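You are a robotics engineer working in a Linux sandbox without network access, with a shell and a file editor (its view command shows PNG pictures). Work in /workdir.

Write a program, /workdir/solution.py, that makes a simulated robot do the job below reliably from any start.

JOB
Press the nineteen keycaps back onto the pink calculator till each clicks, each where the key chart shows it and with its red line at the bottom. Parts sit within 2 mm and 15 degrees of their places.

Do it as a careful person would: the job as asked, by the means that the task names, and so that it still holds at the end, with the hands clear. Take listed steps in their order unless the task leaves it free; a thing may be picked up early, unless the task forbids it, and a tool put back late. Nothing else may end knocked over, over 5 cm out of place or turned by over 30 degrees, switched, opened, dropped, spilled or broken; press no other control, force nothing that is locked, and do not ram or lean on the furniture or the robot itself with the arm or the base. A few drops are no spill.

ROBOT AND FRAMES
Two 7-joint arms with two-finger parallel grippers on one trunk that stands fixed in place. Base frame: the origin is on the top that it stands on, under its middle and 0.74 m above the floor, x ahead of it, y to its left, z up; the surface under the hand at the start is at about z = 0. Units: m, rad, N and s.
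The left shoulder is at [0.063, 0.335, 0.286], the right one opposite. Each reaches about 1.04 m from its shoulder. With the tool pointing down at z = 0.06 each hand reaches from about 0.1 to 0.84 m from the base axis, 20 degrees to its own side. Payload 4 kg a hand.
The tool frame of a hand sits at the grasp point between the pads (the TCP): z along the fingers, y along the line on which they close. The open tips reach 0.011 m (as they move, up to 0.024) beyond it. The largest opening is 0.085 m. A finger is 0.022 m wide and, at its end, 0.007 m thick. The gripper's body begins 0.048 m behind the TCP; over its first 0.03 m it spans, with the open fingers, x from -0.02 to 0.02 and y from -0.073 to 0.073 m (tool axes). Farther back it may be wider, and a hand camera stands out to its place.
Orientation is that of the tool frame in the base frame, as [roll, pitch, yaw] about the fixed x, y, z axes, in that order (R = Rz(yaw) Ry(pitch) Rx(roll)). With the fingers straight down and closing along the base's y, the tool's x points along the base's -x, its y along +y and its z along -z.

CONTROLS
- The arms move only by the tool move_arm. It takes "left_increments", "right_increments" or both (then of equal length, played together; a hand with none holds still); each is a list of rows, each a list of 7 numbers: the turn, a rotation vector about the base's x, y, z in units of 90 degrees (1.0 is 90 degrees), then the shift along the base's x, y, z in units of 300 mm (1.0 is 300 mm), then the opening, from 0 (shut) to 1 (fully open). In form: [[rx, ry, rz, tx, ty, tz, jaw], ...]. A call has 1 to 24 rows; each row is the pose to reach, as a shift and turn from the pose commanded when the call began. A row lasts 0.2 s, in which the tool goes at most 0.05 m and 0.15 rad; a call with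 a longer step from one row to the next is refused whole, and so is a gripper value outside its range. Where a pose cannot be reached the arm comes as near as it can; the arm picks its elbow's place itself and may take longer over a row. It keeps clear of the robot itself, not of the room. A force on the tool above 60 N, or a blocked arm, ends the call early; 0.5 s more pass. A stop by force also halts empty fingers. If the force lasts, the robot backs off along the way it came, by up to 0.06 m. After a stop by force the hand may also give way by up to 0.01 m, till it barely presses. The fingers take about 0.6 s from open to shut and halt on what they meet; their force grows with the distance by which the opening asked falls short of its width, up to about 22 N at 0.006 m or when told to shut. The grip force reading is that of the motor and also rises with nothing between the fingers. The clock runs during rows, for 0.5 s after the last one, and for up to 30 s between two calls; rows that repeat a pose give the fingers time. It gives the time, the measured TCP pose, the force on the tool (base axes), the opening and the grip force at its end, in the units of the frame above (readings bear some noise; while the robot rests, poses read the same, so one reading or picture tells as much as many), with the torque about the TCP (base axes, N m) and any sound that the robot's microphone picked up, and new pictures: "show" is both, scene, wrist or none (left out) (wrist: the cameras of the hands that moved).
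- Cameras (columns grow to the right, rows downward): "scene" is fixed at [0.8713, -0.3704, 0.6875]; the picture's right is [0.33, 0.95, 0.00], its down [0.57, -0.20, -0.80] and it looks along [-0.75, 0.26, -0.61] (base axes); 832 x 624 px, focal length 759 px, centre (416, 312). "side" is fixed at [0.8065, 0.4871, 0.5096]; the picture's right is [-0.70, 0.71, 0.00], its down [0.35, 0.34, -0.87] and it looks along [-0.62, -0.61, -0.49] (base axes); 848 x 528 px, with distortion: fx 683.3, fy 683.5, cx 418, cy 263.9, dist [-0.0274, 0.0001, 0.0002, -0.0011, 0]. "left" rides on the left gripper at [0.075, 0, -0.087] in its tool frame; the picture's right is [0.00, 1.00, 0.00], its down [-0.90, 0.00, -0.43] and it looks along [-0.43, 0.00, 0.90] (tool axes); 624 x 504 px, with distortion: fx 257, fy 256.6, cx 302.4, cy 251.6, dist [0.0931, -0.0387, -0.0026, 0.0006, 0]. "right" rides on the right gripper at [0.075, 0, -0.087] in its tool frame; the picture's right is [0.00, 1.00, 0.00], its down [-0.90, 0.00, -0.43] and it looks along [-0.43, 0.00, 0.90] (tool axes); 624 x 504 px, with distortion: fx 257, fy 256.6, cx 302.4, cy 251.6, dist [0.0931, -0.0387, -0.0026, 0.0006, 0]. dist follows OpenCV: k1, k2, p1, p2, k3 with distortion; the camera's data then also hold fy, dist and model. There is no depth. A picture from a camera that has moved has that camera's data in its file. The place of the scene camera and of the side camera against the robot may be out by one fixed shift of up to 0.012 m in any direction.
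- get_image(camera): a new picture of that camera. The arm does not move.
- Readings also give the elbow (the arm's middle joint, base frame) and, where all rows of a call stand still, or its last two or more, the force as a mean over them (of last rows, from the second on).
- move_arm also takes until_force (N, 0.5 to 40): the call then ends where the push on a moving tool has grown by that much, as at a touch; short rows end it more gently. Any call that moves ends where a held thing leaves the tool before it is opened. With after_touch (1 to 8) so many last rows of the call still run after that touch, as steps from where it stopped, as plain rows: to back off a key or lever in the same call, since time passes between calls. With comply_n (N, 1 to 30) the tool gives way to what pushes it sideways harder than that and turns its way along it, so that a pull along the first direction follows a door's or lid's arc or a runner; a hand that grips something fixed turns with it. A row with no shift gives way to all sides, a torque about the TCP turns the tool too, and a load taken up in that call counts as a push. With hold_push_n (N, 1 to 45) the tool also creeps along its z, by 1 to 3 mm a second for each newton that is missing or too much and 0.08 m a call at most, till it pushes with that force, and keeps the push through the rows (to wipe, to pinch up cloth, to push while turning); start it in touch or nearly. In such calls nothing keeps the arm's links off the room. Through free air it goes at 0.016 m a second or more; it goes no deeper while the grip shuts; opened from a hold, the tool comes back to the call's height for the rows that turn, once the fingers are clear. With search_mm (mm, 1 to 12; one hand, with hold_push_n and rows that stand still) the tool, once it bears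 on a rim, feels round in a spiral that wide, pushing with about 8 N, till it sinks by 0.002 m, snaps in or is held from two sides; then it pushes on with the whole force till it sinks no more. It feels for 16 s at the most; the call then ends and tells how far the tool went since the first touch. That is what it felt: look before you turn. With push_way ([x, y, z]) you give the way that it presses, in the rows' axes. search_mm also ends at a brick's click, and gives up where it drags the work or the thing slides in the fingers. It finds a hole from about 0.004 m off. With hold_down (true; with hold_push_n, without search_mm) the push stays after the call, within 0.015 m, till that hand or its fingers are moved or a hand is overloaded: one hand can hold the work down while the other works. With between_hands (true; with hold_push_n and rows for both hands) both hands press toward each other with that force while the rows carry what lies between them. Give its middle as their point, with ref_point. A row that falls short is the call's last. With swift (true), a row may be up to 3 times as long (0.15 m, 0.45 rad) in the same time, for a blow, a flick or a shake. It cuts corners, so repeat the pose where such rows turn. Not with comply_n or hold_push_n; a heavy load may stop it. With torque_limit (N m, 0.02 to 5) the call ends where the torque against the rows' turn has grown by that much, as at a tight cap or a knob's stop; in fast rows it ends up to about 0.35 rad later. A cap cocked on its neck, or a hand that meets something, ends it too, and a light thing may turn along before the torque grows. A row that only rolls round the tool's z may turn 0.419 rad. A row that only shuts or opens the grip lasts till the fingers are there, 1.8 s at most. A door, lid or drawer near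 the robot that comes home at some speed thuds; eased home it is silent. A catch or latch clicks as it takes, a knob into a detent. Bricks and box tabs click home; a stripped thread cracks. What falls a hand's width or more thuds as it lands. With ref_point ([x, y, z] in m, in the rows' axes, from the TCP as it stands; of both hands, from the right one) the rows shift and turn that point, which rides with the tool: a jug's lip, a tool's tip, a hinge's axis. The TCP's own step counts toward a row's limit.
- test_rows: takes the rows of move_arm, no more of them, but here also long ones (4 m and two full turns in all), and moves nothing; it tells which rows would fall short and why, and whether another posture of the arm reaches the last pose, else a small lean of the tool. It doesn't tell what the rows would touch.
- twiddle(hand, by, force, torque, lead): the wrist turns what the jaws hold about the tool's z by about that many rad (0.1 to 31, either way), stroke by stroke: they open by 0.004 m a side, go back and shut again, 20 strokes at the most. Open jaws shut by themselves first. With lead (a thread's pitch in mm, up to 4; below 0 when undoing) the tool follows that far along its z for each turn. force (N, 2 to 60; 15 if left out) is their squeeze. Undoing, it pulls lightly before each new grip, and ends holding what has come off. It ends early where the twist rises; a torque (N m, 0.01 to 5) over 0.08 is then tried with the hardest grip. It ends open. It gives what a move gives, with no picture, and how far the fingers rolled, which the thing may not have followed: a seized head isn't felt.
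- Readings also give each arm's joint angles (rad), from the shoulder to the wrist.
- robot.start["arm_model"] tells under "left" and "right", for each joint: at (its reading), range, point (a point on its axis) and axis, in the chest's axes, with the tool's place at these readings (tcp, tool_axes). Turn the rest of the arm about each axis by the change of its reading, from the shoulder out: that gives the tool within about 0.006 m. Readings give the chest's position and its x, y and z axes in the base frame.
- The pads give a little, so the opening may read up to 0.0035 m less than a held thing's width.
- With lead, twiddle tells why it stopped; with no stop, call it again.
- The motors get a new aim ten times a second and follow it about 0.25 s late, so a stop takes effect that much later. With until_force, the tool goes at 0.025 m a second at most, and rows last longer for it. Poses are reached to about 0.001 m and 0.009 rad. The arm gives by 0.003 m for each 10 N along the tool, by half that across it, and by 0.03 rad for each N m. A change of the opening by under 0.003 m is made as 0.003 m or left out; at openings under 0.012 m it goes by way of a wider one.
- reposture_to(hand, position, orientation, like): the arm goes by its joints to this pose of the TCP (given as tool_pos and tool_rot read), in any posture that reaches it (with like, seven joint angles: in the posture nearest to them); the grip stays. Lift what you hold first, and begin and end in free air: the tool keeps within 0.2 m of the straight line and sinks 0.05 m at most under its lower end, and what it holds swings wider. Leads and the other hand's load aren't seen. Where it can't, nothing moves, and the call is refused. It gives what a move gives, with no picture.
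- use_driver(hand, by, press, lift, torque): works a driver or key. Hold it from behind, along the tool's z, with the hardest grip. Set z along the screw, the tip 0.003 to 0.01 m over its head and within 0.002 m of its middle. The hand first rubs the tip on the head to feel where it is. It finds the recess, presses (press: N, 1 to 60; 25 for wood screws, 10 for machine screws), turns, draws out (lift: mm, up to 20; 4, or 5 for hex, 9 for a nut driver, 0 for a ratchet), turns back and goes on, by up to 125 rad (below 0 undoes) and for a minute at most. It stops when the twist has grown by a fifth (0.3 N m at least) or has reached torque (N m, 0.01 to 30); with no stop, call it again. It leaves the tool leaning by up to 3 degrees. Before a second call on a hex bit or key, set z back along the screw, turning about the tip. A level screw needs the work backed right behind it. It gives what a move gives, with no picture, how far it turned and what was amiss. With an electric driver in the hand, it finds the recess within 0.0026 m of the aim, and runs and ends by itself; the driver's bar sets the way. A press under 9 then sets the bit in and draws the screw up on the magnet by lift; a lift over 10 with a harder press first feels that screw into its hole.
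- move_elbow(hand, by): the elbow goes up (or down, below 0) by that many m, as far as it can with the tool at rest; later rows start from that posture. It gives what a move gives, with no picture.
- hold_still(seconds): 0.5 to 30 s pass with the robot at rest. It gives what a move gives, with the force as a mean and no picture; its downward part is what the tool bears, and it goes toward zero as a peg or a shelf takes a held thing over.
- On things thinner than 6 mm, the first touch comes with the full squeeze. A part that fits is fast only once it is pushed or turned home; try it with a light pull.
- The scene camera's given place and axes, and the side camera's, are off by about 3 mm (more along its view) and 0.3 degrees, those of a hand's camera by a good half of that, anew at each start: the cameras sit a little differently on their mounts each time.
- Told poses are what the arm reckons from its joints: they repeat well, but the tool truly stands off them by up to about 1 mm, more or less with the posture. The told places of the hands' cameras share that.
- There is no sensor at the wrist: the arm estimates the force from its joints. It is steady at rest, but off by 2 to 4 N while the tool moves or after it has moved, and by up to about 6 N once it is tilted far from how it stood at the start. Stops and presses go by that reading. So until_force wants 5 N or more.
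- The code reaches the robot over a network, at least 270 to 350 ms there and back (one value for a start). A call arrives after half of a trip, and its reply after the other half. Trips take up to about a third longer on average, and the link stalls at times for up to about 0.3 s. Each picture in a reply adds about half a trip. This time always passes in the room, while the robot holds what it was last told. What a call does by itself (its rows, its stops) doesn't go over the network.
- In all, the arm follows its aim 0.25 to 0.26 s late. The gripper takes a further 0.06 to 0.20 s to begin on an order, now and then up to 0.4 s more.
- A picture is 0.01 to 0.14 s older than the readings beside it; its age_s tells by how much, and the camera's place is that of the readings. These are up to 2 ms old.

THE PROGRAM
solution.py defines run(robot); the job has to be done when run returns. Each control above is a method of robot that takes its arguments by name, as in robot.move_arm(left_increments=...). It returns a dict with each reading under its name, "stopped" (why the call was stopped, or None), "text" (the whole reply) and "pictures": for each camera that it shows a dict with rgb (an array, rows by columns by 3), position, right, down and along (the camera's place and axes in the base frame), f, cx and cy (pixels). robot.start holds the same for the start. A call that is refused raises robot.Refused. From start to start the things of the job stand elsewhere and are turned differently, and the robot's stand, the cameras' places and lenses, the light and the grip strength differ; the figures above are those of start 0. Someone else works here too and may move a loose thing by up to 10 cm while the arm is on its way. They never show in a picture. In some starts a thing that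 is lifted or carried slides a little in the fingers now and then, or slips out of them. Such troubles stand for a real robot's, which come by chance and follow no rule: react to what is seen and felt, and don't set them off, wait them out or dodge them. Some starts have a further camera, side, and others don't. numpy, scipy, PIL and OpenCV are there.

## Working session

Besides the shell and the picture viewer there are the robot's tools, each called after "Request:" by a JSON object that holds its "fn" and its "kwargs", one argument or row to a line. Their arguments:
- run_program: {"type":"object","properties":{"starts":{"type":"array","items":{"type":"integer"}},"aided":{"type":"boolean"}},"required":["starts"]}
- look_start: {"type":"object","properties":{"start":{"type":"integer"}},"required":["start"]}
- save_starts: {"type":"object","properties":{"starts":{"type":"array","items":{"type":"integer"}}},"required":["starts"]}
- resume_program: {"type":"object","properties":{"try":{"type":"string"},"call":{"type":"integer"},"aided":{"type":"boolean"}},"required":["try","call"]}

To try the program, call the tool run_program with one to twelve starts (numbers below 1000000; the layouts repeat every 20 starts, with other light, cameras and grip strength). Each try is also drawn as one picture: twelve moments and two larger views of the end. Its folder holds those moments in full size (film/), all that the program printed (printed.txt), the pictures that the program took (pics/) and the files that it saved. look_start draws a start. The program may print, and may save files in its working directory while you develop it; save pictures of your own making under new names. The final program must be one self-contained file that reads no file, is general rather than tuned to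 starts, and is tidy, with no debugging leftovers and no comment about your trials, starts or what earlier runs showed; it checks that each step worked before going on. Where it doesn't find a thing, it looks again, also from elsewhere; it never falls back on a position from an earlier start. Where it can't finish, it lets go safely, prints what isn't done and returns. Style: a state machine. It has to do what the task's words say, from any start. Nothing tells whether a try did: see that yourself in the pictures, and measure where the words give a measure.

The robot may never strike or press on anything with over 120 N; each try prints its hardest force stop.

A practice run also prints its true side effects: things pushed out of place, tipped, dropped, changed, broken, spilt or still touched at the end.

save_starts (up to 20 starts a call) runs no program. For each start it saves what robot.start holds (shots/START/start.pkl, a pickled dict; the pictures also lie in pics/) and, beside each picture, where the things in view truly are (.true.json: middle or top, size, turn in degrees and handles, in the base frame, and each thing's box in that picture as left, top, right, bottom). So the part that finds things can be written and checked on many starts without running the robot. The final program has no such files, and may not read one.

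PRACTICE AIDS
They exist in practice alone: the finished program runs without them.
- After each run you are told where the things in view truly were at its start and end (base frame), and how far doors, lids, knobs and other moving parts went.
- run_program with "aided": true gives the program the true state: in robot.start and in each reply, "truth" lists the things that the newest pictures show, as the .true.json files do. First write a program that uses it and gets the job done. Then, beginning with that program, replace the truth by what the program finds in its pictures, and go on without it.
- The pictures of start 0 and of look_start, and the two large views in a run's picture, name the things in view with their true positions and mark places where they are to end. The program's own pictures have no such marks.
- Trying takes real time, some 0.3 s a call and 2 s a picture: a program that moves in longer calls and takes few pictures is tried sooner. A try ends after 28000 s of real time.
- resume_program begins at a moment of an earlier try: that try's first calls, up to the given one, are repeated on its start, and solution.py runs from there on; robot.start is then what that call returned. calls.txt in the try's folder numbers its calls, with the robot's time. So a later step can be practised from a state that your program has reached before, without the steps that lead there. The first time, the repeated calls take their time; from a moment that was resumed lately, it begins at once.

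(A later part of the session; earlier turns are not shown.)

```bash
cd /workdir && ls && wc -l src/*.py && cat build.sh && ls runs
```

```text
build.sh
pics
runs
shots
solution.py
src
src_v1
start0
work
   69 src/10_head.py
  321 src/20_vision.py
  179 src/30_board.py
  121 src/35_stray.py
  141 src/40_arms.py
  137 src/50_table.py
  174 src/60_plan.py
  434 src/70_job.py
 1576 total
#!/bin/bash
# dev build; "final" strips the DEBUG lines
cd /workdir
if [ "$1" = final ]; then python3 work/strip.py > solution.py; else cat src/*.py work/debug.py > solution.py; fi
python3 -c "import solution" && wc -l solution.py; rm -rf __pycache__
002_start0
003_start0
004_start2
005_start0
006_start11
006_start15
006_start5
007_start0
008_start0
009_start0
010_start1
010_start2
010_start3
010_start4
011_start0
011_start2
012_start3
013_start1
013_start11
013_start15
013_start5
```

```bash
cd /workdir && cat src/10_head.py src/20_vision.py
```

```text
"""Puts the nineteen keycaps back on the pink calculator, as the key chart shows them.

The hand cameras read the key chart, find the caps and the keyboard and map what stands in the
way. A state machine then takes one cap at a time: look, grip by the top edge, carry, line up
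over the stem, let go just above the neighbouring caps, press home with shut fingers, check.
"""
from collections import Counter
from dataclasses import dataclass, replace
from itertools import islice, product

import cv2
import numpy as np
from scipy.optimize import least_squares, linear_sum_assignment
from scipy.spatial import cKDTree
from scipy.spatial.transform import Rotation

# The keys (m).
ROWS, COLS = 4, 5
KEYS = ROWS * COLS
CAP_RADIUS, CAP_HEIGHT = 0.010, 0.011
RIM_RADIUS = 0.0095            # the gold rim of a cap's face
LINE_DROP = 0.0054             # the red line below the middle of the face
KEY_PITCH = 0.027
HOUSING_Z = 0.020              # the top of a key's housing
STEM_Z, STEM_TOP = 0.023, 0.0255
RESTING_Z = 0.0321             # the face of a cap that rests on its stem
SEATED_Z = 0.031               # the face of a cap that is home

# The calculator's body, from the middle of its keys (m).
BOARD_FRONT, BOARD_BACK, BOARD_SIDE = -0.059, 0.102, 0.075
DISPLAY_FRONT, DISPLAY_Z = 0.058, 0.036

# The chart (m).
CHART_PITCH = 0.030
CHART_SCALE = 1.57             # its print against that of the caps

UP = np.array([0.0, 0.0, 1.0])


def wrap(angle):
    return (angle + np.pi) % (2 * np.pi) - np.pi


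def unit(vectors):
    return vectors / (np.linalg.norm(vectors, axis=-1, keepdims=True) + 1e-12)


def heading(angle):
    return np.array([np.cos(angle), np.sin(angle), 0.0])


def spin(angle):
    c, s = np.cos(angle), np.sin(angle)
    return np.array([[c, -s, 0.0], [s, c, 0.0], [0.0, 0.0, 1.0]])


def at_height(point, z):
    return np.array([point[0], point[1], z])


def ring(middle, radius, count=12):
    return [middle + radius * heading(angle) for angle in np.linspace(0, 2 * np.pi, count, endpoint=False)]


def gap(a, b):
    """Distance between two places as seen from above."""
    return float(np.hypot(a[0] - b[0], a[1] - b[1]))


# ---------------------------------------------------------------------------------------------
# Pictures
# ---------------------------------------------------------------------------------------------

class View:
    """One picture of a hand camera; mount corrects the camera's told place and axes."""

    def __init__(self, picture, mount=np.zeros(6)):
        self.picture = picture
        self.rgb = np.asarray(picture["rgb"], np.float32)
        self.focal = np.array([picture["f"], picture.get("fy", picture["f"])], float)
        self.centre = np.array([picture["cx"], picture["cy"]], float)
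        self.dist = np.array(picture.get("dist", np.zeros(5)), float)
        self.finger_row = self.centre[1] + 0.12 * self.focal[1]
        self.remount(mount)

    def remount(self, mount):
        axes = np.array([self.picture[k] for k in ("right", "down", "along")], float)
        self.position = np.array(self.picture["position"], float) + mount[:3] @ axes
        self.axes = Rotation.from_rotvec(mount[3:]).as_matrix() @ axes

    def pixels(self, points):
        local = (np.asarray(points) - self.position) @ self.axes.T
        depth = np.maximum(local[..., 2], 1e-3)
        x, y = local[..., 0] / depth, local[..., 1] / depth
        k1, k2, p1, p2, k3 = self.dist
        r2 = np.minimum(x * x + y * y, 2.6)
        radial = 1 + r2 * (k1 + r2 * (k2 + r2 * k3))
        u = x * radial + 2 * p1 * x * y + p2 * (r2 + 2 * x * x)
        v = y * radial + 2 * p2 * x * y + p1 * (r2 + 2 * y * y)
        return np.stack([u, v], -1) * self.focal + self.centre

    def rays(self, pixels):
        flat = (np.asarray(pixels, float).reshape(-1, 1, 2) - self.centre) / self.focal
        flat = cv2.undistortPointsIter(flat, np.eye(3), self.dist, None, None, (3, 20, 1e-8))
        return np.c_[flat.reshape(-1, 2), np.ones(len(flat))] @ self.axes

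    def on_level(self, pixels, z):
        rays = self.rays(pixels)
        return self.position + rays * ((z - self.position[2]) / np.minimum(rays[:, 2:], -0.05))

    def colours(self, points):
        """The colours at a two-dimensional array of points."""
        uv = self.pixels(points).astype(np.float32)
        return cv2.remap(self.rgb, uv[..., 0], uv[..., 1], cv2.INTER_CUBIC,
                         borderMode=cv2.BORDER_REPLICATE).clip(0, 255)

    def shows(self, points, border=0.0):
        """Whether the points lie in the picture, clear of fingers that are at most half open."""
        uv = self.pixels(points)
        aside, below = np.moveaxis((uv - self.centre) / self.focal, -1, 0)
        fingers = np.interp(np.abs(aside) - border / self.focal[0], [0.29, 0.44, 1.2], [0.05, 0.28, 0.7])
        return ((uv[..., 0] > border) & (uv[..., 0] < self.rgb.shape[1] - 1 - border)
                & (uv[..., 1] > border) & (below < fingers - border / self.focal[1]))

    def detail(self, point):
        """Pixels a metre on a level surface at the point, along its most shortened direction."""
        uv = self.pixels(point + np.array([[0, 0, 0], [1e-3, 0, 0], [0, 1e-3, 0]]))
        return float(np.linalg.svd((uv[1:] - uv[0]) / 1e-3, compute_uv=False)[1])

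    def level_grid(self, z, step, reach=0.33):
        """A grid of points on a level plane, covering the near part of the picture."""
        height, width = self.rgb.shape[:2]
        outline = self.on_level([(u, v) for u in (0, width / 2, width) for v in (0, 0.8 * height)], z)
        low = np.maximum(outline.min(0), self.position - reach)
        high = np.minimum(outline.max(0), self.position + reach)
        x, y = np.meshgrid(np.arange(low[0], high[0], step), np.arange(low[1], high[1], step), indexing="ij")
        return np.stack([x, y, np.full_like(x, z)], -1)


def tints(rgb):
    """Redness and yellowness; a colour cast only shifts them."""
    log = np.log(rgb + 15.0)
    return log[..., 0] - log[..., 1], log[..., 1] - log[..., 2]


def peaks(score, size, floor):
    """Indices of the local maxima above a floor, strongest first."""
    found = np.argwhere((score >= cv2.dilate(score, np.ones((size, size), np.uint8))) & (score > floor))
    return found[np.argsort(-score[found[:, 0], found[:, 1]])]


def ring_kernel(step, ring, beside):
    """A filter that gives the mean over one band of radii less the mean over others."""
    n = int(max(high for _, high in [ring, *beside]) / step) + 1
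    r = np.hypot(*np.mgrid[-n:n + 1, -n:n + 1]) * step

    def band(low, high):
        weight = np.clip((r - low) / step + 0.5, 0, 1) * np.clip((high - r) / step + 0.5, 0, 1)
        return weight / weight.sum()
    return (band(*ring) - sum(band(*b) for b in beside) / len(beside)).astype(np.float32)


# ---------------------------------------------------------------------------------------------
# The faces of the caps, and the chart that shows them
# ---------------------------------------------------------------------------------------------

FACE_STEP = 0.0003
FACE_UP, FACE_LEFT = np.mgrid[30:-31:-1, 30:-31:-1] * FACE_STEP
FACE_DISC = np.hypot(FACE_UP, FACE_LEFT) < 0.0075


def face_points(middle, up, left):
    return middle + FACE_UP[..., None] * up + FACE_LEFT[..., None] * left


def face_ink(rgb, blur):
    """The dark print and the red print of a face, against the ground colour round them."""
    rgb = cv2.GaussianBlur(rgb, (0, 0), blur / FACE_STEP)
    inside = rgb * (np.hypot(FACE_UP, FACE_LEFT) < 0.0078)[..., None]
    ground = cv2.morphologyEx(np.pad(inside, ((8, 8), (8, 8), (0, 0))), cv2.MORPH_CLOSE,
                              cv2.getStructuringElement(cv2.MORPH_ELLIPSE, (17, 17)))[8:-8, 8:-8]
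    share = rgb / (ground + 1.0)
    return np.stack([1 - share[..., 0], share[..., 0] - share[..., 1]], -1) * [1.0, 1.3]


def zero_mean(ink):
    inside = ink[FACE_DISC]
    return (inside - inside.mean(0)).ravel()


@dataclass
class Cap:
    """A cap seen face up: the middle of its face, the way its print reads, and which key it is."""
    place: np.ndarray
    yaw: float
    fits: np.ndarray            # likeness to each key of the chart, up to 1
    detail: float
    normal = UP

    @property
    def middle(self):
        return self.place - CAP_HEIGHT / 2 * UP

    @property
    def key(self):
        return int(self.fits.argmax())

    @property
    def fit(self):
        return float(self.fits.max())

    @property
    def sure(self):
        return self.detail > 950 and self.fit > 0.9 and self.fit - np.sort(self.fits)[-2] > 0.02

    def could_be(self, key):
        return self.fits[key] > max(0.8, self.fit - 0.025)


class Chart:
    """The key chart: where it stands, and the face that belongs at each place of the keyboard."""

    def __init__(self, view, origin, axes, cells):
        self.origin, self.axes = origin, axes       # axes: up the sheet, to its left, out of it
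        self.whole = len(cells) == KEYS
        self.detail = view.detail(origin)
        self.banks = {}
        self.faces = []
        if self.whole:
            up, left = axes[0] * CHART_SCALE, axes[1] * CHART_SCALE
            self.faces = [view.colours(face_points(line + LINE_DROP * up, up, left)) for line in cells]

    def bank(self, detail):
        """For each key, its face at this sharpness and how it changes with a shift or a turn."""
        level = int(np.clip(round(4e3 / detail), 1, 6))
        if level not in self.banks:
            bases = []
            for face in self.faces:
                ink = face_ink(face, 0.00025 + 0.00012 * level)
                d_up, d_left = (-g / FACE_STEP for g in np.gradient(ink, axis=(0, 1)))
                d_turn = d_left * FACE_UP[..., None] - d_up * FACE_LEFT[..., None]
                bases.append(np.stack([zero_mean(a) for a in (ink, -d_up, -d_left, -d_turn)], 1))
            bases = np.array(bases)
            self.banks[level] = bases, np.linalg.pinv(bases)
        return self.banks[level]

    def read(self, view, place, yaw):
        """Fits the faces of the chart to a level cap near this place and turn."""
        place, detail = np.array(place, float), view.detail(place)
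        bases, inverses = self.bank(detail)
        for _ in range(7):
            up, left = heading(yaw), heading(yaw + np.pi / 2)
            ink = zero_mean(face_ink(view.colours(face_points(place, up, left)), 0.0003))
            weights = inverses @ ink
            fits = np.linalg.norm(np.einsum("knj,kj->kn", bases, weights), axis=1) / (np.linalg.norm(ink) + 1e-9)
            fits[weights[:, 0] <= 0.1] = 0.0
            gain, *move = weights[fits.argmax()]
            move = np.clip(np.array(move) / max(gain, 0.1), [-8e-4, -8e-4, -0.15], [8e-4, 8e-4, 0.15])
            place, yaw = place + move[0] * up + move[1] * left, wrap(yaw + move[2])
            if np.hypot(move[0], move[1]) < 3e-5 and abs(move[2]) < 0.005:
                break
        return Cap(place, yaw, fits, detail)


def find_red_lines(view, z):
    """Middles and directions of short red lines, as if they lay on a level plane."""
    step = 0.0007
    grid = view.level_grid(z, step)
    red, yellow = tints(cv2.GaussianBlur(view.colours(grid), (0, 0), 0.8))
    red = cv2.morphologyEx(red - 0.5 * np.maximum(yellow - np.median(yellow), 0), cv2.MORPH_TOPHAT,
                           np.ones((13, 13), np.uint8))
    strong = (red > 0.1) & (red > 0.45 * cv2.dilate(red, np.ones((9, 9), np.uint8)))
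    count, labels, stats, _ = cv2.connectedComponentsWithStats(strong.astype(np.uint8))
    lines = []
    for i in range(1, count):
        left, top, width, height, area = stats[i]
        if not 20 < area < 160:
            continue
        box = np.s_[top:top + height, left:left + width]
        points, weights = grid[box][labels[box] == i], red[box][labels[box] == i]
        middle = weights @ points / weights.sum()
        spread, directions = np.linalg.eigh(np.cov(points[:, :2].T))
        if spread[1] > 3 * spread[0] and 0.0018 < np.sqrt(spread[1]) < 0.0045 and view.shows(middle, 6):
            lines.append((middle, np.append(directions[:, 1], 0.0)))
    return lines


def grow_lattice(points, seed, along):
    """The points that form a lattice of about the chart's pitch with the seed, by (row, column)."""
    cells = {(0, 0): seed}
    for cell, way in (((0, 1), along), ((1, 0), np.cross(along, UP))):
        offsets = points - points[seed]
        misses = np.linalg.norm(offsets - CHART_PITCH * way, axis=1)
        if misses.min() > 0.35 * CHART_PITCH:
            return cells
        cells[cell] = int(misses.argmin())
    while True:
        known = np.array([(*cell, 1) for cell in cells], float)
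        found = {}
        for cell in {(r + a, c + b) for r, c in cells for a, b in ((0, 1), (1, 0), (0, -1), (-1, 0))} - set(cells):
            near = 1 / (0.5 + np.linalg.norm(known[:, :2] - cell, axis=1))[:, None] ** 2
            model = np.linalg.lstsq(known * near, points[list(cells.values())] * near, rcond=None)[0]
            misses = np.linalg.norm(points - np.array([*cell, 1]) @ model, axis=1)
            if misses.min() < 0.17 * CHART_PITCH and misses.argmin() not in cells.values():
                found[cell] = int(misses.argmin())
        if not found:
            return cells
        cells.update(found)


def find_chart(view):
    """The chart from the lattice of its red lines; it may be seen only in part."""
    lines = find_red_lines(view, 0.025)
    points = np.array([middle for middle, _ in lines])
    cells = max((grow_lattice(points, i, along) for i, (_, along) in enumerate(lines)), key=len, default={})
    index = np.array(list(cells), float).reshape(-1, 2)
    if len(cells) < 8 or np.ptp(index, axis=0).min() < 1:
        return None
    index -= (index.max(0) + index.min(0)) / 2
    sheet = np.c_[-index * CHART_PITCH, np.zeros(len(index))]
    seen = view.pixels(points[list(cells.values())])
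    start = np.linalg.lstsq(np.c_[sheet[:, :2], np.ones(len(sheet))], points[list(cells.values())], rcond=None)[0]
    level = spin(np.arctan2(start[0, 1], start[0, 0]))

    def pose(x):
        return x[:3], (Rotation.from_rotvec(x[3:]).as_matrix() @ level).T

    def misses(x):
        origin, axes = pose(x)
        return (view.pixels(origin + sheet @ axes) - seen).ravel()

    fit = min((least_squares(misses, [*start[2], *(tilt * level[:, 1])], x_scale=[0.01] * 3 + [0.2] * 3)
               for tilt in (-0.35, 0.35)), key=lambda result: result.cost)
    origin, axes = pose(fit.x)
    if np.sqrt(np.mean(fit.fun ** 2)) > 1.0 or not -0.02 < origin[2] < 0.1:
        return None
    lines = origin + sheet @ axes
    offsets = np.array([a * axes[0] + b * axes[1] for a in np.arange(4, 13) * 1e-3 for b in np.arange(-4, 5) * 1e-3])
    if view.colours(lines[:, None] + offsets).mean() > view.colours(lines[:, None] - offsets).mean():
        axes, index = axes * [[-1], [-1], [1]], -index          # the print stands above its red line
    lines = lines[np.lexsort((index[:, 1], index[:, 0]))]
    tops = lines + 2 * LINE_DROP * CHART_SCALE * axes[0]
    whole = tuple(np.ptp(index, axis=0)) == (ROWS - 1, COLS - 1) and view.shows(tops, 6).all()
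    return Chart(view, origin, axes, lines if whole else [])


def line_direction(view, place):
    """The turn of a face as its red line tells it, and how plainly the line stands out."""
    angles = np.linspace(-np.pi, np.pi, 72, endpoint=False)
    up = np.stack([np.cos(angles), np.sin(angles), 0 * angles], -1)[:, None]
    across = np.linspace(-0.0025, 0.0025, 5)[None, :, None] * np.cross(UP, up)
    red = np.max([tints(view.colours(place - drop * up + across))[0].mean(1)
                  for drop in LINE_DROP + np.array([-8e-4, 0, 8e-4])], axis=0)
    return angles[red.argmax()], float(red.max() - np.median(red))


def rim_height(view, place):
    """The height of a face, from how large its rim looks."""
    radii = np.arange(0.0075, 0.0135, 0.0001)
    circle = np.array([heading(angle) for angle in np.linspace(0, 2 * np.pi, 48, endpoint=False)])
    gold = np.median(tints(view.colours(place + radii[:, None, None] * circle))[1], axis=1)
    weight = np.clip(gold - (gold[0] + gold.max()) / 2, 1e-9, None)
    return view.position[2] - (view.position[2] - place[2]) * RIM_RADIUS * weight.sum() / (weight @ radii)


def find_caps(view, chart, z, near=None, reach=0.33):
    """The caps that lie face up with their faces at about this height."""
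    step = 0.0007
    if near is None:
        grid = view.level_grid(z, step, reach)
    else:
        span = np.arange(-reach - 0.016, reach + 0.016, step)
        grid = at_height(near, z) + np.stack(np.meshgrid(span, span, [0.0], indexing="ij"), -1)[:, :, 0]
    red, yellow = tints(view.colours(grid))
    rim = ring_kernel(step, (RIM_RADIUS - 7e-4, RIM_RADIUS + 7e-4), [(0.0065, 0.008), (0.0115, 0.013)])
    score = cv2.filter2D(yellow, -1, rim)
    caps = []
    for i, j in peaks(score, 17, 0.03)[:60]:
        place = grid[i, j]
        uv = view.pixels(place)
        if uv.min() < 8 or uv[0] > view.rgb.shape[1] - 8 or view.detail(place) < 550:
            continue
        yaw, plain = line_direction(view, place)
        if plain > 0.06:
            cap = chart.read(view, place, yaw)
            if cap.fit > 0.8 and gap(cap.place, place) < 0.003 and all(gap(cap.place, c.place) > 0.012 for c in caps):
                caps.append(cap)
    return caps
```

```bash
cd /workdir && cat src/30_board.py src/35_stray.py src/40_arms.py
```

```text
# ---------------------------------------------------------------------------------------------
# The keyboard
# ---------------------------------------------------------------------------------------------

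KEY_OFFSETS = KEY_PITCH * np.array([((ROWS - 1) / 2 - row, (COLS - 1) / 2 - col, 0.0)
                                    for row in range(ROWS) for col in range(COLS)])


@dataclass
class Board:
    """The keyboard: the middle of its keys, and the way towards its display."""
    middle: np.ndarray
    yaw: float

    def keys(self, z):
        return at_height(self.middle, z) + KEY_OFFSETS @ spin(self.yaw).T

    def outline(self, z, margin):
        corners = [(along, across, z) for along in (BOARD_FRONT - margin, BOARD_BACK + margin)
                   for across in (-BOARD_SIDE - margin, BOARD_SIDE + margin)]
        return self.middle + corners @ spin(self.yaw).T

    def covers(self, points, margin=0.0):
        along, across, _ = np.moveaxis((points - self.middle) @ spin(self.yaw), -1, 0)
        return (BOARD_FRONT - margin < along) & (along < BOARD_BACK + margin) & (np.abs(across) < BOARD_SIDE + margin)

    def bears(self, cap, key):
        """Whether the cap is that of the key and sits on its stem the right way round."""
        return cap.could_be(key) and gap(cap.place, self.keys(0.0)[key]) < 0.002 and abs(wrap(cap.yaw - self.yaw)) < 0.22


@dataclass
class Sighting:
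    """The keyboard as one picture shows it."""
    board: Board
    stems: dict                 # key -> pixel of its bare stem
    caps: dict                  # key -> the cap that sits at its place


def find_pink(view):
    """The middle of the largest pink patch on the table, if it is large enough for the calculator."""
    step = 0.003
    grid = view.level_grid(0.015, step, 0.45)
    colours = view.colours(grid)
    red, yellow = tints(colours)
    seen = view.shows(grid)
    ground = seen & (colours[..., 1] > np.percentile(colours[..., 1][seen], 60))
    pink = (seen & (red - np.median(red[ground]) > 0.17) & (yellow - np.median(yellow[ground]) < 0.0)
            & (colours[..., 0] > 0.55 * np.median(colours[..., 0][ground])))
    pink = cv2.morphologyEx(pink.astype(np.uint8), cv2.MORPH_OPEN, np.ones((2, 2), np.uint8))
    pink = cv2.morphologyEx(pink, cv2.MORPH_CLOSE, np.ones((9, 9), np.uint8))
    count, labels, stats, _ = cv2.connectedComponentsWithStats(pink)
    if count < 2 or stats[1:, 4].max() * step ** 2 < 0.003:
        return None
    return grid[labels == 1 + stats[1:, 4].argmax()].mean(0)


def find_stems(view):
    """Pixels of the blue stems that stand whole and alone on their dark housings."""
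    rgb = cv2.GaussianBlur(view.rgb, (0, 0), 0.5)
    white = np.percentile(rgb[:int(view.finger_row)].reshape(-1, 3), 90, axis=0)
    blue = rgb[..., 2] / white[2] - rgb[..., 0] / white[0]
    count, labels, stats, _ = cv2.connectedComponentsWithStats((blue > 0.13).astype(np.uint8))
    stems = []
    for i in range(1, count):
        left, top, width, height, area = stats[i]
        if area < 9 or min(left, top) < 2 or left + width > blue.shape[1] - 2 or top + height > blue.shape[0] - 2:
            continue
        box = np.s_[top - 1:top + height + 1, left - 1:left + width + 1]
        peak = blue[box].max()
        weight = np.clip(blue[box] / peak * 5 - 1, 0, 1) * cv2.dilate((labels[box] == i).astype(np.uint8), None)
        v, u = np.mgrid[box]
        pixel = np.array([(weight * u).sum(), (weight * v).sum()]) / weight.sum()
        place = view.on_level(pixel, STEM_Z)[0]
        steps = view.pixels(place + np.array([[1e-3, 0, 0], [0, 1e-3, 0], [0, 0, 1e-3]])) - pixel
        outline = 25 * sum(abs(np.linalg.det(steps[list(pair)])) for pair in ((0, 1), (0, 2), (1, 2)))
        if peak > 0.2 and 0.62 < weight.sum() / outline < 1.7 and view.detail(place) > 550 and view.shows(place):
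            stems.append(pixel)
    return np.array(stems).reshape(-1, 2)


def fit_board(guess, stems, caps):
    """Moves a guess onto the stems and caps near its keys; returns it with what it matched."""
    board, at_stem, at_cap = guess, {}, {}
    for tolerance in (0.011, 0.006, 0.003, 0.0018):
        keys = board.keys(0.0)[:, :2]
        at_stem = {int(d.argmin()): i for i, stem in enumerate(stems)
                   if (d := np.linalg.norm(keys - stem[:2], axis=1)).min() < tolerance}
        at_cap = {cap.key: i for i, cap in enumerate(caps) if gap(keys[cap.key], cap.place) < tolerance}
        if len(at_stem) + len(at_cap) < 3:
            return None
        seen = np.array([stems[i][:2] for i in at_stem.values()] + [caps[i].place[:2] for i in at_cap.values()])
        model = KEY_OFFSETS[[*at_stem, *at_cap], :2]
        weight = 1 / (1 + (np.linalg.norm(seen - keys[[*at_stem, *at_cap]], axis=1) / (0.25 * tolerance)) ** 2)
        weight /= weight.sum()
        a, b = (model - weight @ model) @ [1, 1j], (seen - weight @ seen) @ [1, 1j]
        yaw = float(np.angle(weight @ (b * a.conj())))
        board = Board(at_height(weight @ seen - spin(yaw)[:2, :2] @ (weight @ model), 0.0), yaw)
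    return board, at_stem, at_cap


def find_board(view, chart, guess=None):
    """The keyboard from its bare stems and the caps on it; None unless the picture settles it."""
    pixels = find_stems(view)
    stems = view.on_level(pixels, STEM_Z) if len(pixels) else []
    caps = [cap for cap in find_caps(view, chart, SEATED_Z, reach=0.22) if view.shows(cap.place)]
    guesses = [] if guess is None else [guess]
    guesses += [Board(cap.place - spin(cap.yaw) @ KEY_OFFSETS[cap.key], cap.yaw) for cap in caps]
    fits = [fit for fit in (fit_board(g, stems, caps) for g in guesses) if fit]
    if not fits:
        return None
    board, at_stem, at_cap = max(fits, key=lambda fit: len(fit[1]) + 1.5 * len(fit[2]))
    keys = board.keys(SEATED_Z)
    on_keys = {key: cap for key in range(len(keys)) for cap in caps if gap(cap.place, keys[key]) < 0.006}
    unseen = {key for key in np.flatnonzero(view.shows(keys, 25)) if key not in at_stem and key not in on_keys}
    astray = [s for s in stems if board.covers(s, 0.03) and min(gap(s, key) for key in keys) > 0.006]
    if len(at_stem) + len(at_cap) < 5 or astray or len(unseen) > (3 if at_cap else 0):
        return None
    return Sighting(board, {key: pixels[i] for key, i in at_stem.items()}, on_keys)


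def calibrate(views, sightings):
    """The error of a hand camera's mount, from pictures of the keyboard at different turns of the wrist."""
    marks = []
    for view, sighting in zip(views, sightings):
        caps = {key: cap for key, cap in sighting.caps.items() if cap.key == key}
        marks.append((list(sighting.stems) + list(caps), [STEM_Z] * len(sighting.stems) + [SEATED_Z] * len(caps),
                      np.array([*sighting.stems.values(), *(view.pixels(cap.place) for cap in caps.values())])))

    def misses(x):
        keys, result = Board(x[:2], x[2]).keys(0.0), [x[3:6] / 0.005, x[6:] / 0.008]
        for view, (index, heights, pixels) in zip(views, marks):
            view.remount(x[3:])
            result.append((view.pixels(keys[index] + np.outer(heights, UP)) - pixels).ravel())
        return np.concatenate(result)

    first = sightings[0].board
    fit = least_squares(misses, [*first.middle[:2], first.yaw, *np.zeros(6)], loss="soft_l1", f_scale=0.5, x_scale=1e-3)
    return fit.x[3:] if np.median(np.abs(fit.fun)) < 0.5 and np.abs(fit.x[3:6]).max() < 0.007 else None


# ---------------------------------------------------------------------------------------------
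# What stands on the table
# ---------------------------------------------------------------------------------------------

def find_standing(views):
    """Points above the table that the first picture has in common with the others (a plane sweep)."""
    first = views[0]
    size = (first.rgb.shape[1], int(first.finger_row))

    def lens(view):
        return np.array([[view.focal[0], 0, view.centre[0]], [0, view.focal[1], view.centre[1]], [0, 0, 1]])

    def texture(view):
        log = np.log(cv2.GaussianBlur(view.rgb, (0, 0), 0.7) + 25)
        fine = cv2.undistort(log - cv2.GaussianBlur(log, (0, 0), 5), lens(view), view.dist)[:size[1]]
        return np.ascontiguousarray(fine)

    images = [texture(view) for view in views]
    back = first.axes.T @ np.linalg.inv(lens(first))
    drops = 1 / np.linspace(1 / 1.2, 1 / 0.11, 90)
    costs = np.zeros((len(drops), size[1], size[0]), np.float32)
    for cost, drop in zip(costs, drops):
        for view, image in zip(views[1:], images[1:]):
            warp = lens(view) @ view.axes @ (np.eye(3) - np.outer(first.position - view.position, UP) / drop) @ back
            moved = cv2.warpPerspective(image, warp, size, flags=cv2.INTER_LINEAR | cv2.WARP_INVERSE_MAP)
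            cost += cv2.blur(cv2.absdiff(moved, images[0]).sum(-1), (7, 7)) / (len(views) - 1)
    best, lowest = costs.argmin(0), costs.min(0)
    costs[np.abs(np.arange(len(drops), dtype=np.int16)[:, None, None] - best.astype(np.int16)) <= 3] = np.inf
    contrast = cv2.blur(np.abs(images[0]).sum(-1), (7, 7))
    sure = (lowest < 0.72 * costs.min(0)) & (lowest < 0.55 * contrast) & (np.abs(images[0]).sum(-1) > 0.15)
    v, u = np.nonzero(sure)
    rays = np.c_[u, v, np.ones(len(u))] @ back.T
    points = first.position - rays * (drops[best[v, u]] / rays[:, 2])[:, None]
    points = points[(points[:, 2] > 0.022) & (np.linalg.norm(points - first.position, axis=1) < 0.45)]
    points = points[cKDTree(points).query_ball_point(points, 0.007, return_length=True) >= 20]
    return np.unique(np.round(points / 0.004), axis=0) * 0.004


# ---------------------------------------------------------------------------------------------
# Caps that have fallen and lie in any way
# ---------------------------------------------------------------------------------------------

@dataclass
class Stray:
    middle: np.ndarray
    normal: np.ndarray          # out of its face
    likeness: float


def half_height(normals):
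    """How far a cap with this normal reaches below its middle."""
    upright = np.abs(normals[..., 2]).clip(0, 1)
    return CAP_HEIGHT / 2 * upright + CAP_RADIUS * np.sqrt(1 - upright ** 2)


BODY, GOLD, PRINT, SOCKET, BESIDE = range(5)


def cap_surface():
    """Samples of a cap: radius, angle, height above its middle, area, facing (up, out), what shows there."""
    samples = []
    for up, zones in ((1, ((0, 4, 4, PRINT), (4, 7, 8, PRINT), (7, 9, 14, BODY), (9, 10, 20, GOLD), (11, 13, 14, BESIDE))),
                      (-1, ((0, 2.4, 4, SOCKET), (3.6, 7, 8, BODY), (7, 8.8, 14, BODY), (8.8, 10, 20, BODY), (11, 13, 14, BESIDE)))):
        for inner, outer, count, kind in zones:
            samples += [((inner + outer) / 2, 2 * np.pi * k / count, 5.5 * up, np.pi * (outer ** 2 - inner ** 2) / count, up, 0, kind)
                        for k in range(count)]
    for low, high, kind in ((-8.5, -6.5, BESIDE), (-5.5, -4, BODY), (-4, 0, BODY), (0, 3, BODY), (3.7, 5.5, GOLD), (6.5, 8.5, BESIDE)):
        samples += [(10, np.pi * (k + 0.5) / 9, (low + high) / 2, (high - low) * 10 * np.pi / 9, 0, 1, kind) for k in range(18)]
    return np.array(samples).T * np.array([1e-3, 1, 1e-3, 1 / (100 * np.pi), 1, 1, 1])[:, None]


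class Clues:
    """For each pixel of a picture, how much it speaks for each part of a cap other than those with these faces."""
    SURFACE = cap_surface()

    def __init__(self, view, board, faces):
        self.view = view
        rgb = cv2.GaussianBlur(view.rgb, (0, 0), 0.7)
        maps = np.stack([np.log(rgb[..., 1] + 15.0), *tints(rgb)], -1)
        plain = maps[:int(view.finger_row)].reshape(-1, 3)
        plain = plain[plain[:, 1] < np.percentile(plain[:, 1], 10) + 0.12]
        light, red, yellow = np.moveaxis(maps - np.median(plain[plain[:, 0] > np.median(plain[:, 0])], axis=0), -1, 0)
        yellow = yellow + 0.08 * np.minimum(light, 0)
        calculator = self.painted([board.outline(HOUSING_Z, -0.004)])
        round_about = cv2.medianBlur((np.where(red < 0.15, yellow, 0.0) * 500).clip(0, 255).astype(np.uint8), 71) / 500
        warmth = yellow + 0.35 * red.clip(0, 0.15) + np.where(calculator, 0.08, -round_about)
        cream = np.minimum.reduce([(warmth - 0.012) / 0.04, (red + 0.06) / 0.03,
                                   (0.25 + yellow - red) / 0.08, (light + 1.2) / 0.25]).clip(0, 1)
        gold = np.minimum((yellow - 0.14) / 0.1, (red + 0.02) / 0.03).clip(0, 1)
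        dark = ((cv2.dilate(light, np.ones((15, 15), np.uint8)) - light - 0.5) / 0.4).clip(0, 1)
        filled = cv2.morphologyEx(cream, cv2.MORPH_CLOSE, np.ones((11, 11), np.uint8))
        new = 1 - self.painted([ring(face, 0.0106) + ring(face - CAP_HEIGHT * UP, 0.0106) for face in faces])
        inner = self.painted([ring(face, 0.0078) for face in faces])
        off_rims = 1 + inner - self.painted([ring(face, 0.011) + ring(face - 0.003 * UP, 0.011) for face in faces])
        self.gains = np.dstack([cream * (1 + new) - 1 - gold, cream * (1 + new) - 2 + gold * (1 + 3 * off_rims),
                                filled * (1 + new) - 1 - 2 * gold, 2 * dark * (2 - inner) - 2, -cream * new]).astype(np.float32)

    def painted(self, shapes):
        mask = np.zeros(self.view.rgb.shape[:2], np.float32)
        for points in shapes:
            cv2.fillConvexPoly(mask, cv2.convexHull(self.view.pixels(points).round().astype(np.int32)), 1.0)
        return mask

    def gain(self, points, kinds):
        u, v = np.moveaxis(self.view.pixels(points).round().astype(int), -1, 0)
        return self.gains[v.clip(0, self.gains.shape[0] - 1), u.clip(0, self.gains.shape[1] - 1), kinds]

    def likeness(self, middles, normals):
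        """How well caps with these middles and normals explain the picture; about 1 for a true one."""
        radius, angle, height, area, up, out, kinds = self.SURFACE
        back = unit(self.view.position - middles)
        across = unit(np.cross(normals, back))
        axes = np.stack([across, np.cross(normals, across), normals], 1)
        points = np.c_[radius * np.cos(angle), radius * np.sin(angle), height] @ axes + middles[:, None]
        shown = np.einsum("nij,nj->ni", axes, back) @ [out * np.cos(angle), out * np.sin(angle), up]
        return (self.gain(points, kinds.astype(int)) * shown.clip(0)) @ area


def fit_stray(clues, start, propped):
    """The cap that best explains the pictures near a place, by rounds of random change and choice."""
    random = np.random.default_rng(0)
    poses = np.r_[start, 0.0, 0.0, 0.0][None]
    for count, shift, turn in ((2500, 0.003, 1.0), *((500, 0.002 * 0.75 ** k, 0.35 * 0.75 ** k) for k in range(7))):
        changed = poses[np.arange(count) % len(poses)] + random.normal(size=(count, 6)) * np.repeat([shift, turn], 3)
        poses = np.vstack([poses[:-1], changed])
        poses[:, 3:] = unit(poses[:, 3:])
        low = half_height(poses[:, 3:])
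        poses[:, 2] = poses[:, 2].clip(low, low + SEATED_Z)
        scores = np.mean([clue.likeness(poses[:, :3], poses[:, 3:]) for clue in clues], axis=0)
        if not propped:
            scores -= 0.25 * np.abs(poses[:, 5]) * np.hypot(poses[:, 3], poses[:, 4]) + 15 * (poses[:, 2] - low)
        poses = poses[np.argsort(-scores)[:40]]
    return Stray(poses[0, :3], poses[0, 3:], float(scores.max()))


def find_strays(clues, board):
    """The caps that the clues of one or more pictures point to, the plainest first."""
    views, step = [clue.view for clue in clues], 0.003
    grid = views[0].level_grid(0.0, step, 0.25)
    on_board = board.covers(grid)
    best, places = np.zeros(grid.shape[:2], np.float32), grid.copy()
    for z, where in ((0.008, ~on_board), (0.026, board.covers(grid, 0.006)), (0.033, on_board), (0.040, on_board)):
        level = grid + z * UP
        shown = np.array([view.shows(level, 12) for view in views])
        gains = np.array([cv2.blur(clue.gain(level, PRINT), (5, 5)) for clue in clues])
        filled = (gains * shown).sum(0) / shown.sum(0).clip(1) * where * (shown.sum(0) >= min(2, len(views)))
        places[filled > best] = level[filled > best]
        best = np.maximum(best, filled).astype(np.float32)
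    score = cv2.filter2D(best, -1, ring_kernel(step, (0.0, 0.003), [(0.018, 0.026)]))
    starts = [places[i, j] for i, j in peaks(score, 5, 0.15)[:14]]
    fits = [fit_stray([clue for clue in clues if clue.view.shows(start, 12)], start, board.covers(start, 0.012))
            for start in starts if any(view.shows(start, 12) for view in views)]
    strays = []
    for stray in sorted(fits, key=lambda fit: -fit.likeness):
        if stray.likeness > 0.3 and all(np.linalg.norm(stray.middle - other.middle) > 0.01 for other in strays):
            strays.append(stray)
    return strays


# ---------------------------------------------------------------------------------------------
# The arms
# ---------------------------------------------------------------------------------------------

FULL_OPENING = 0.085
TIP_REACH = 0.0243             # the finger tips beyond the TCP, when nearly shut
WRIST_BACK = 0.3338            # the wrist's centre behind the finger tips
WRIST_RANGE = (0.258, 0.715)   # its distance from the shoulder
ROW_SHIFT, ROW_TURN, CALL_ROWS = 0.045, 0.14, 22


@dataclass
class Pose:
    """Fingers down: the point between their tips, their turn, and their lean about the closing line.

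    At yaw 0 the camera is on the robot's side; a lean above 0 raises the camera.
    """
    tip: np.ndarray
    yaw: float
    lean: float = 0.0

    @property
    def axes(self):
        c, s = np.cos(self.lean), np.sin(self.lean)
        return spin(self.yaw) @ np.array([[-c, 0, -s], [0, 1, 0], [s, 0, -c]])

    @property
    def tcp(self):
        return self.tip - TIP_REACH * self.axes[:, 2]

    def shifted(self, shift):
        return Pose(self.tip + shift, self.yaw, self.lean)

    def at(self, z):
        return Pose(at_height(self.tip, z), self.yaw, self.lean)


class Dropped(Exception):
    """The held cap has left the fingers."""


class Arm:
    """One arm, moved by absolute poses."""

    def __init__(self, robot, name):
        self.robot, self.name = robot, name
        self.reply = robot.start
        model = robot.start["arm_model"][name]
        self.shoulder = np.array(robot.start["chest position"]) + model["point"][1] @ np.array(robot.start["chest axes"])
        self.side = np.sign(self.shoulder[1])
        self.mount = np.zeros(6)
        self.jaw = self.opening
        self.aim = self.tool
        self.barred = []            # poses that proved out of reach
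        self.holding = False
        self.clicked = False        # whether a click was heard since this was last cleared

    @property
    def tool(self):
        """The measured place and axes of the TCP."""
        return (np.array(self.reply[f"{self.name}_tool_pos"]),
                Rotation.from_euler("xyz", self.reply[f"{self.name}_tool_rot"]).as_matrix())

    @property
    def pose(self):
        place, axes = self.tool
        return Pose(place + TIP_REACH * axes[:, 2], np.arctan2(-axes[0, 1], axes[1, 1]), np.arctan2(axes[2, 0], -axes[2, 2]))

    @property
    def opening(self):
        return self.reply[f"{self.name}_opening"]

    @property
    def view(self):
        return View(self.reply["pictures"][self.name], self.mount)

    def polar(self, pose):
        """A pose as seen from the shoulder: distance, bearing, height, the wrist's twist, lean."""
        x, y, _ = pose.tip - self.shoulder
        bearing = np.arctan2(y, x)
        return np.array([np.hypot(x, y), bearing, pose.tip[2], (pose.yaw - bearing) % (2 * np.pi), pose.lean])

    def reaches(self, pose):
        wrist = pose.tip - WRIST_BACK * pose.axes[:, 2] - self.shoulder
        twist = (pose.yaw - np.arctan2(wrist[1], wrist[0])) % (2 * np.pi)
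        return (WRIST_RANGE[0] < np.linalg.norm(wrist) < WRIST_RANGE[1] and np.hypot(*wrist[:2]) > 0.2
                and abs(twist - np.pi) < np.pi - 0.5 and not any(
                    gap(pose.tip, other.tip) < 0.02 and pose.tip[2] < other.tip[2] + 0.02
                    and abs(wrap(pose.yaw - other.yaw)) < 0.4 and abs(pose.lean - other.lean) < 0.05 for other in self.barred))

    def sweep(self, start, end, fine=1):
        """Poses a row apart along an arc round the shoulder, on which the wrist stays in its range."""
        a, b = self.polar(start), self.polar(end)
        change = b - a
        shift = np.linalg.norm([change[0], change[1] * max(a[0], b[0]), change[2]]) + TIP_REACH * abs(change[4])
        count = int(fine * max(shift / ROW_SHIFT, np.hypot(change[1] + change[3], change[4]) / ROW_TURN)) + 1
        return [Pose(at_height(self.shoulder + distance * heading(bearing), z), twist + bearing, lean)
                for distance, bearing, z, twist, lean in np.linspace(a, b, count + 1)[1:]]

    def path(self, stops, start=None):
        poses = []
        for stop in stops:
            poses += self.sweep(poses[-1] if poses else start or self.pose, stop)
        return poses

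    def rows(self, poses):
        place, axes = self.aim
        rows, last = [], np.zeros(3)
        for pose in poses:
            turn = Rotation.from_matrix(pose.axes @ axes.T).as_rotvec()
            last = min((turn + 2 * np.pi * k * unit(turn) for k in (0, -1, 1)), key=lambda same: np.linalg.norm(same - last))
            rows.append(np.r_[last / (np.pi / 2), (pose.tcp - place) / 0.3, min(self.jaw / FULL_OPENING, 1.0)].tolist())
        return {f"{self.name}_increments": rows}

    def can_play(self, poses):
        stride = len(poses) // CALL_ROWS + 1
        return "every row is in reach" in self.robot.test_rows(**self.rows(poses[::-stride][::-1]))["text"]

    def play(self, poses, look=False, **options):
        """Plays poses as rows; tells whether they ran to their end."""
        for first in range(0, len(poses), CALL_ROWS):
            part = poses[first:first + CALL_ROWS]
            if look and first + CALL_ROWS >= len(poses):
                part, options = part + part[-1:], {**options, "show": "wrist"}
            self.reply = self.robot.move_arm(**self.rows(part), **options)
            text = self.reply["text"]
            stopped = self.reply["stopped"] or "out of reach" in text
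            self.aim = self.tool if stopped else (part[-1].tcp, part[-1].axes)
            self.clicked |= "snap" in text
            if self.holding and (self.opening < CAP_HEIGHT / 2 or "left the tool" in text):
                self.holding = False
                raise Dropped
            if stopped:
                return False
        return True

    def move(self, *stops, jaw=None, look=False, **options):
        self.jaw = self.jaw if jaw is None else jaw
        return self.play(self.path(stops), look, **options)
```

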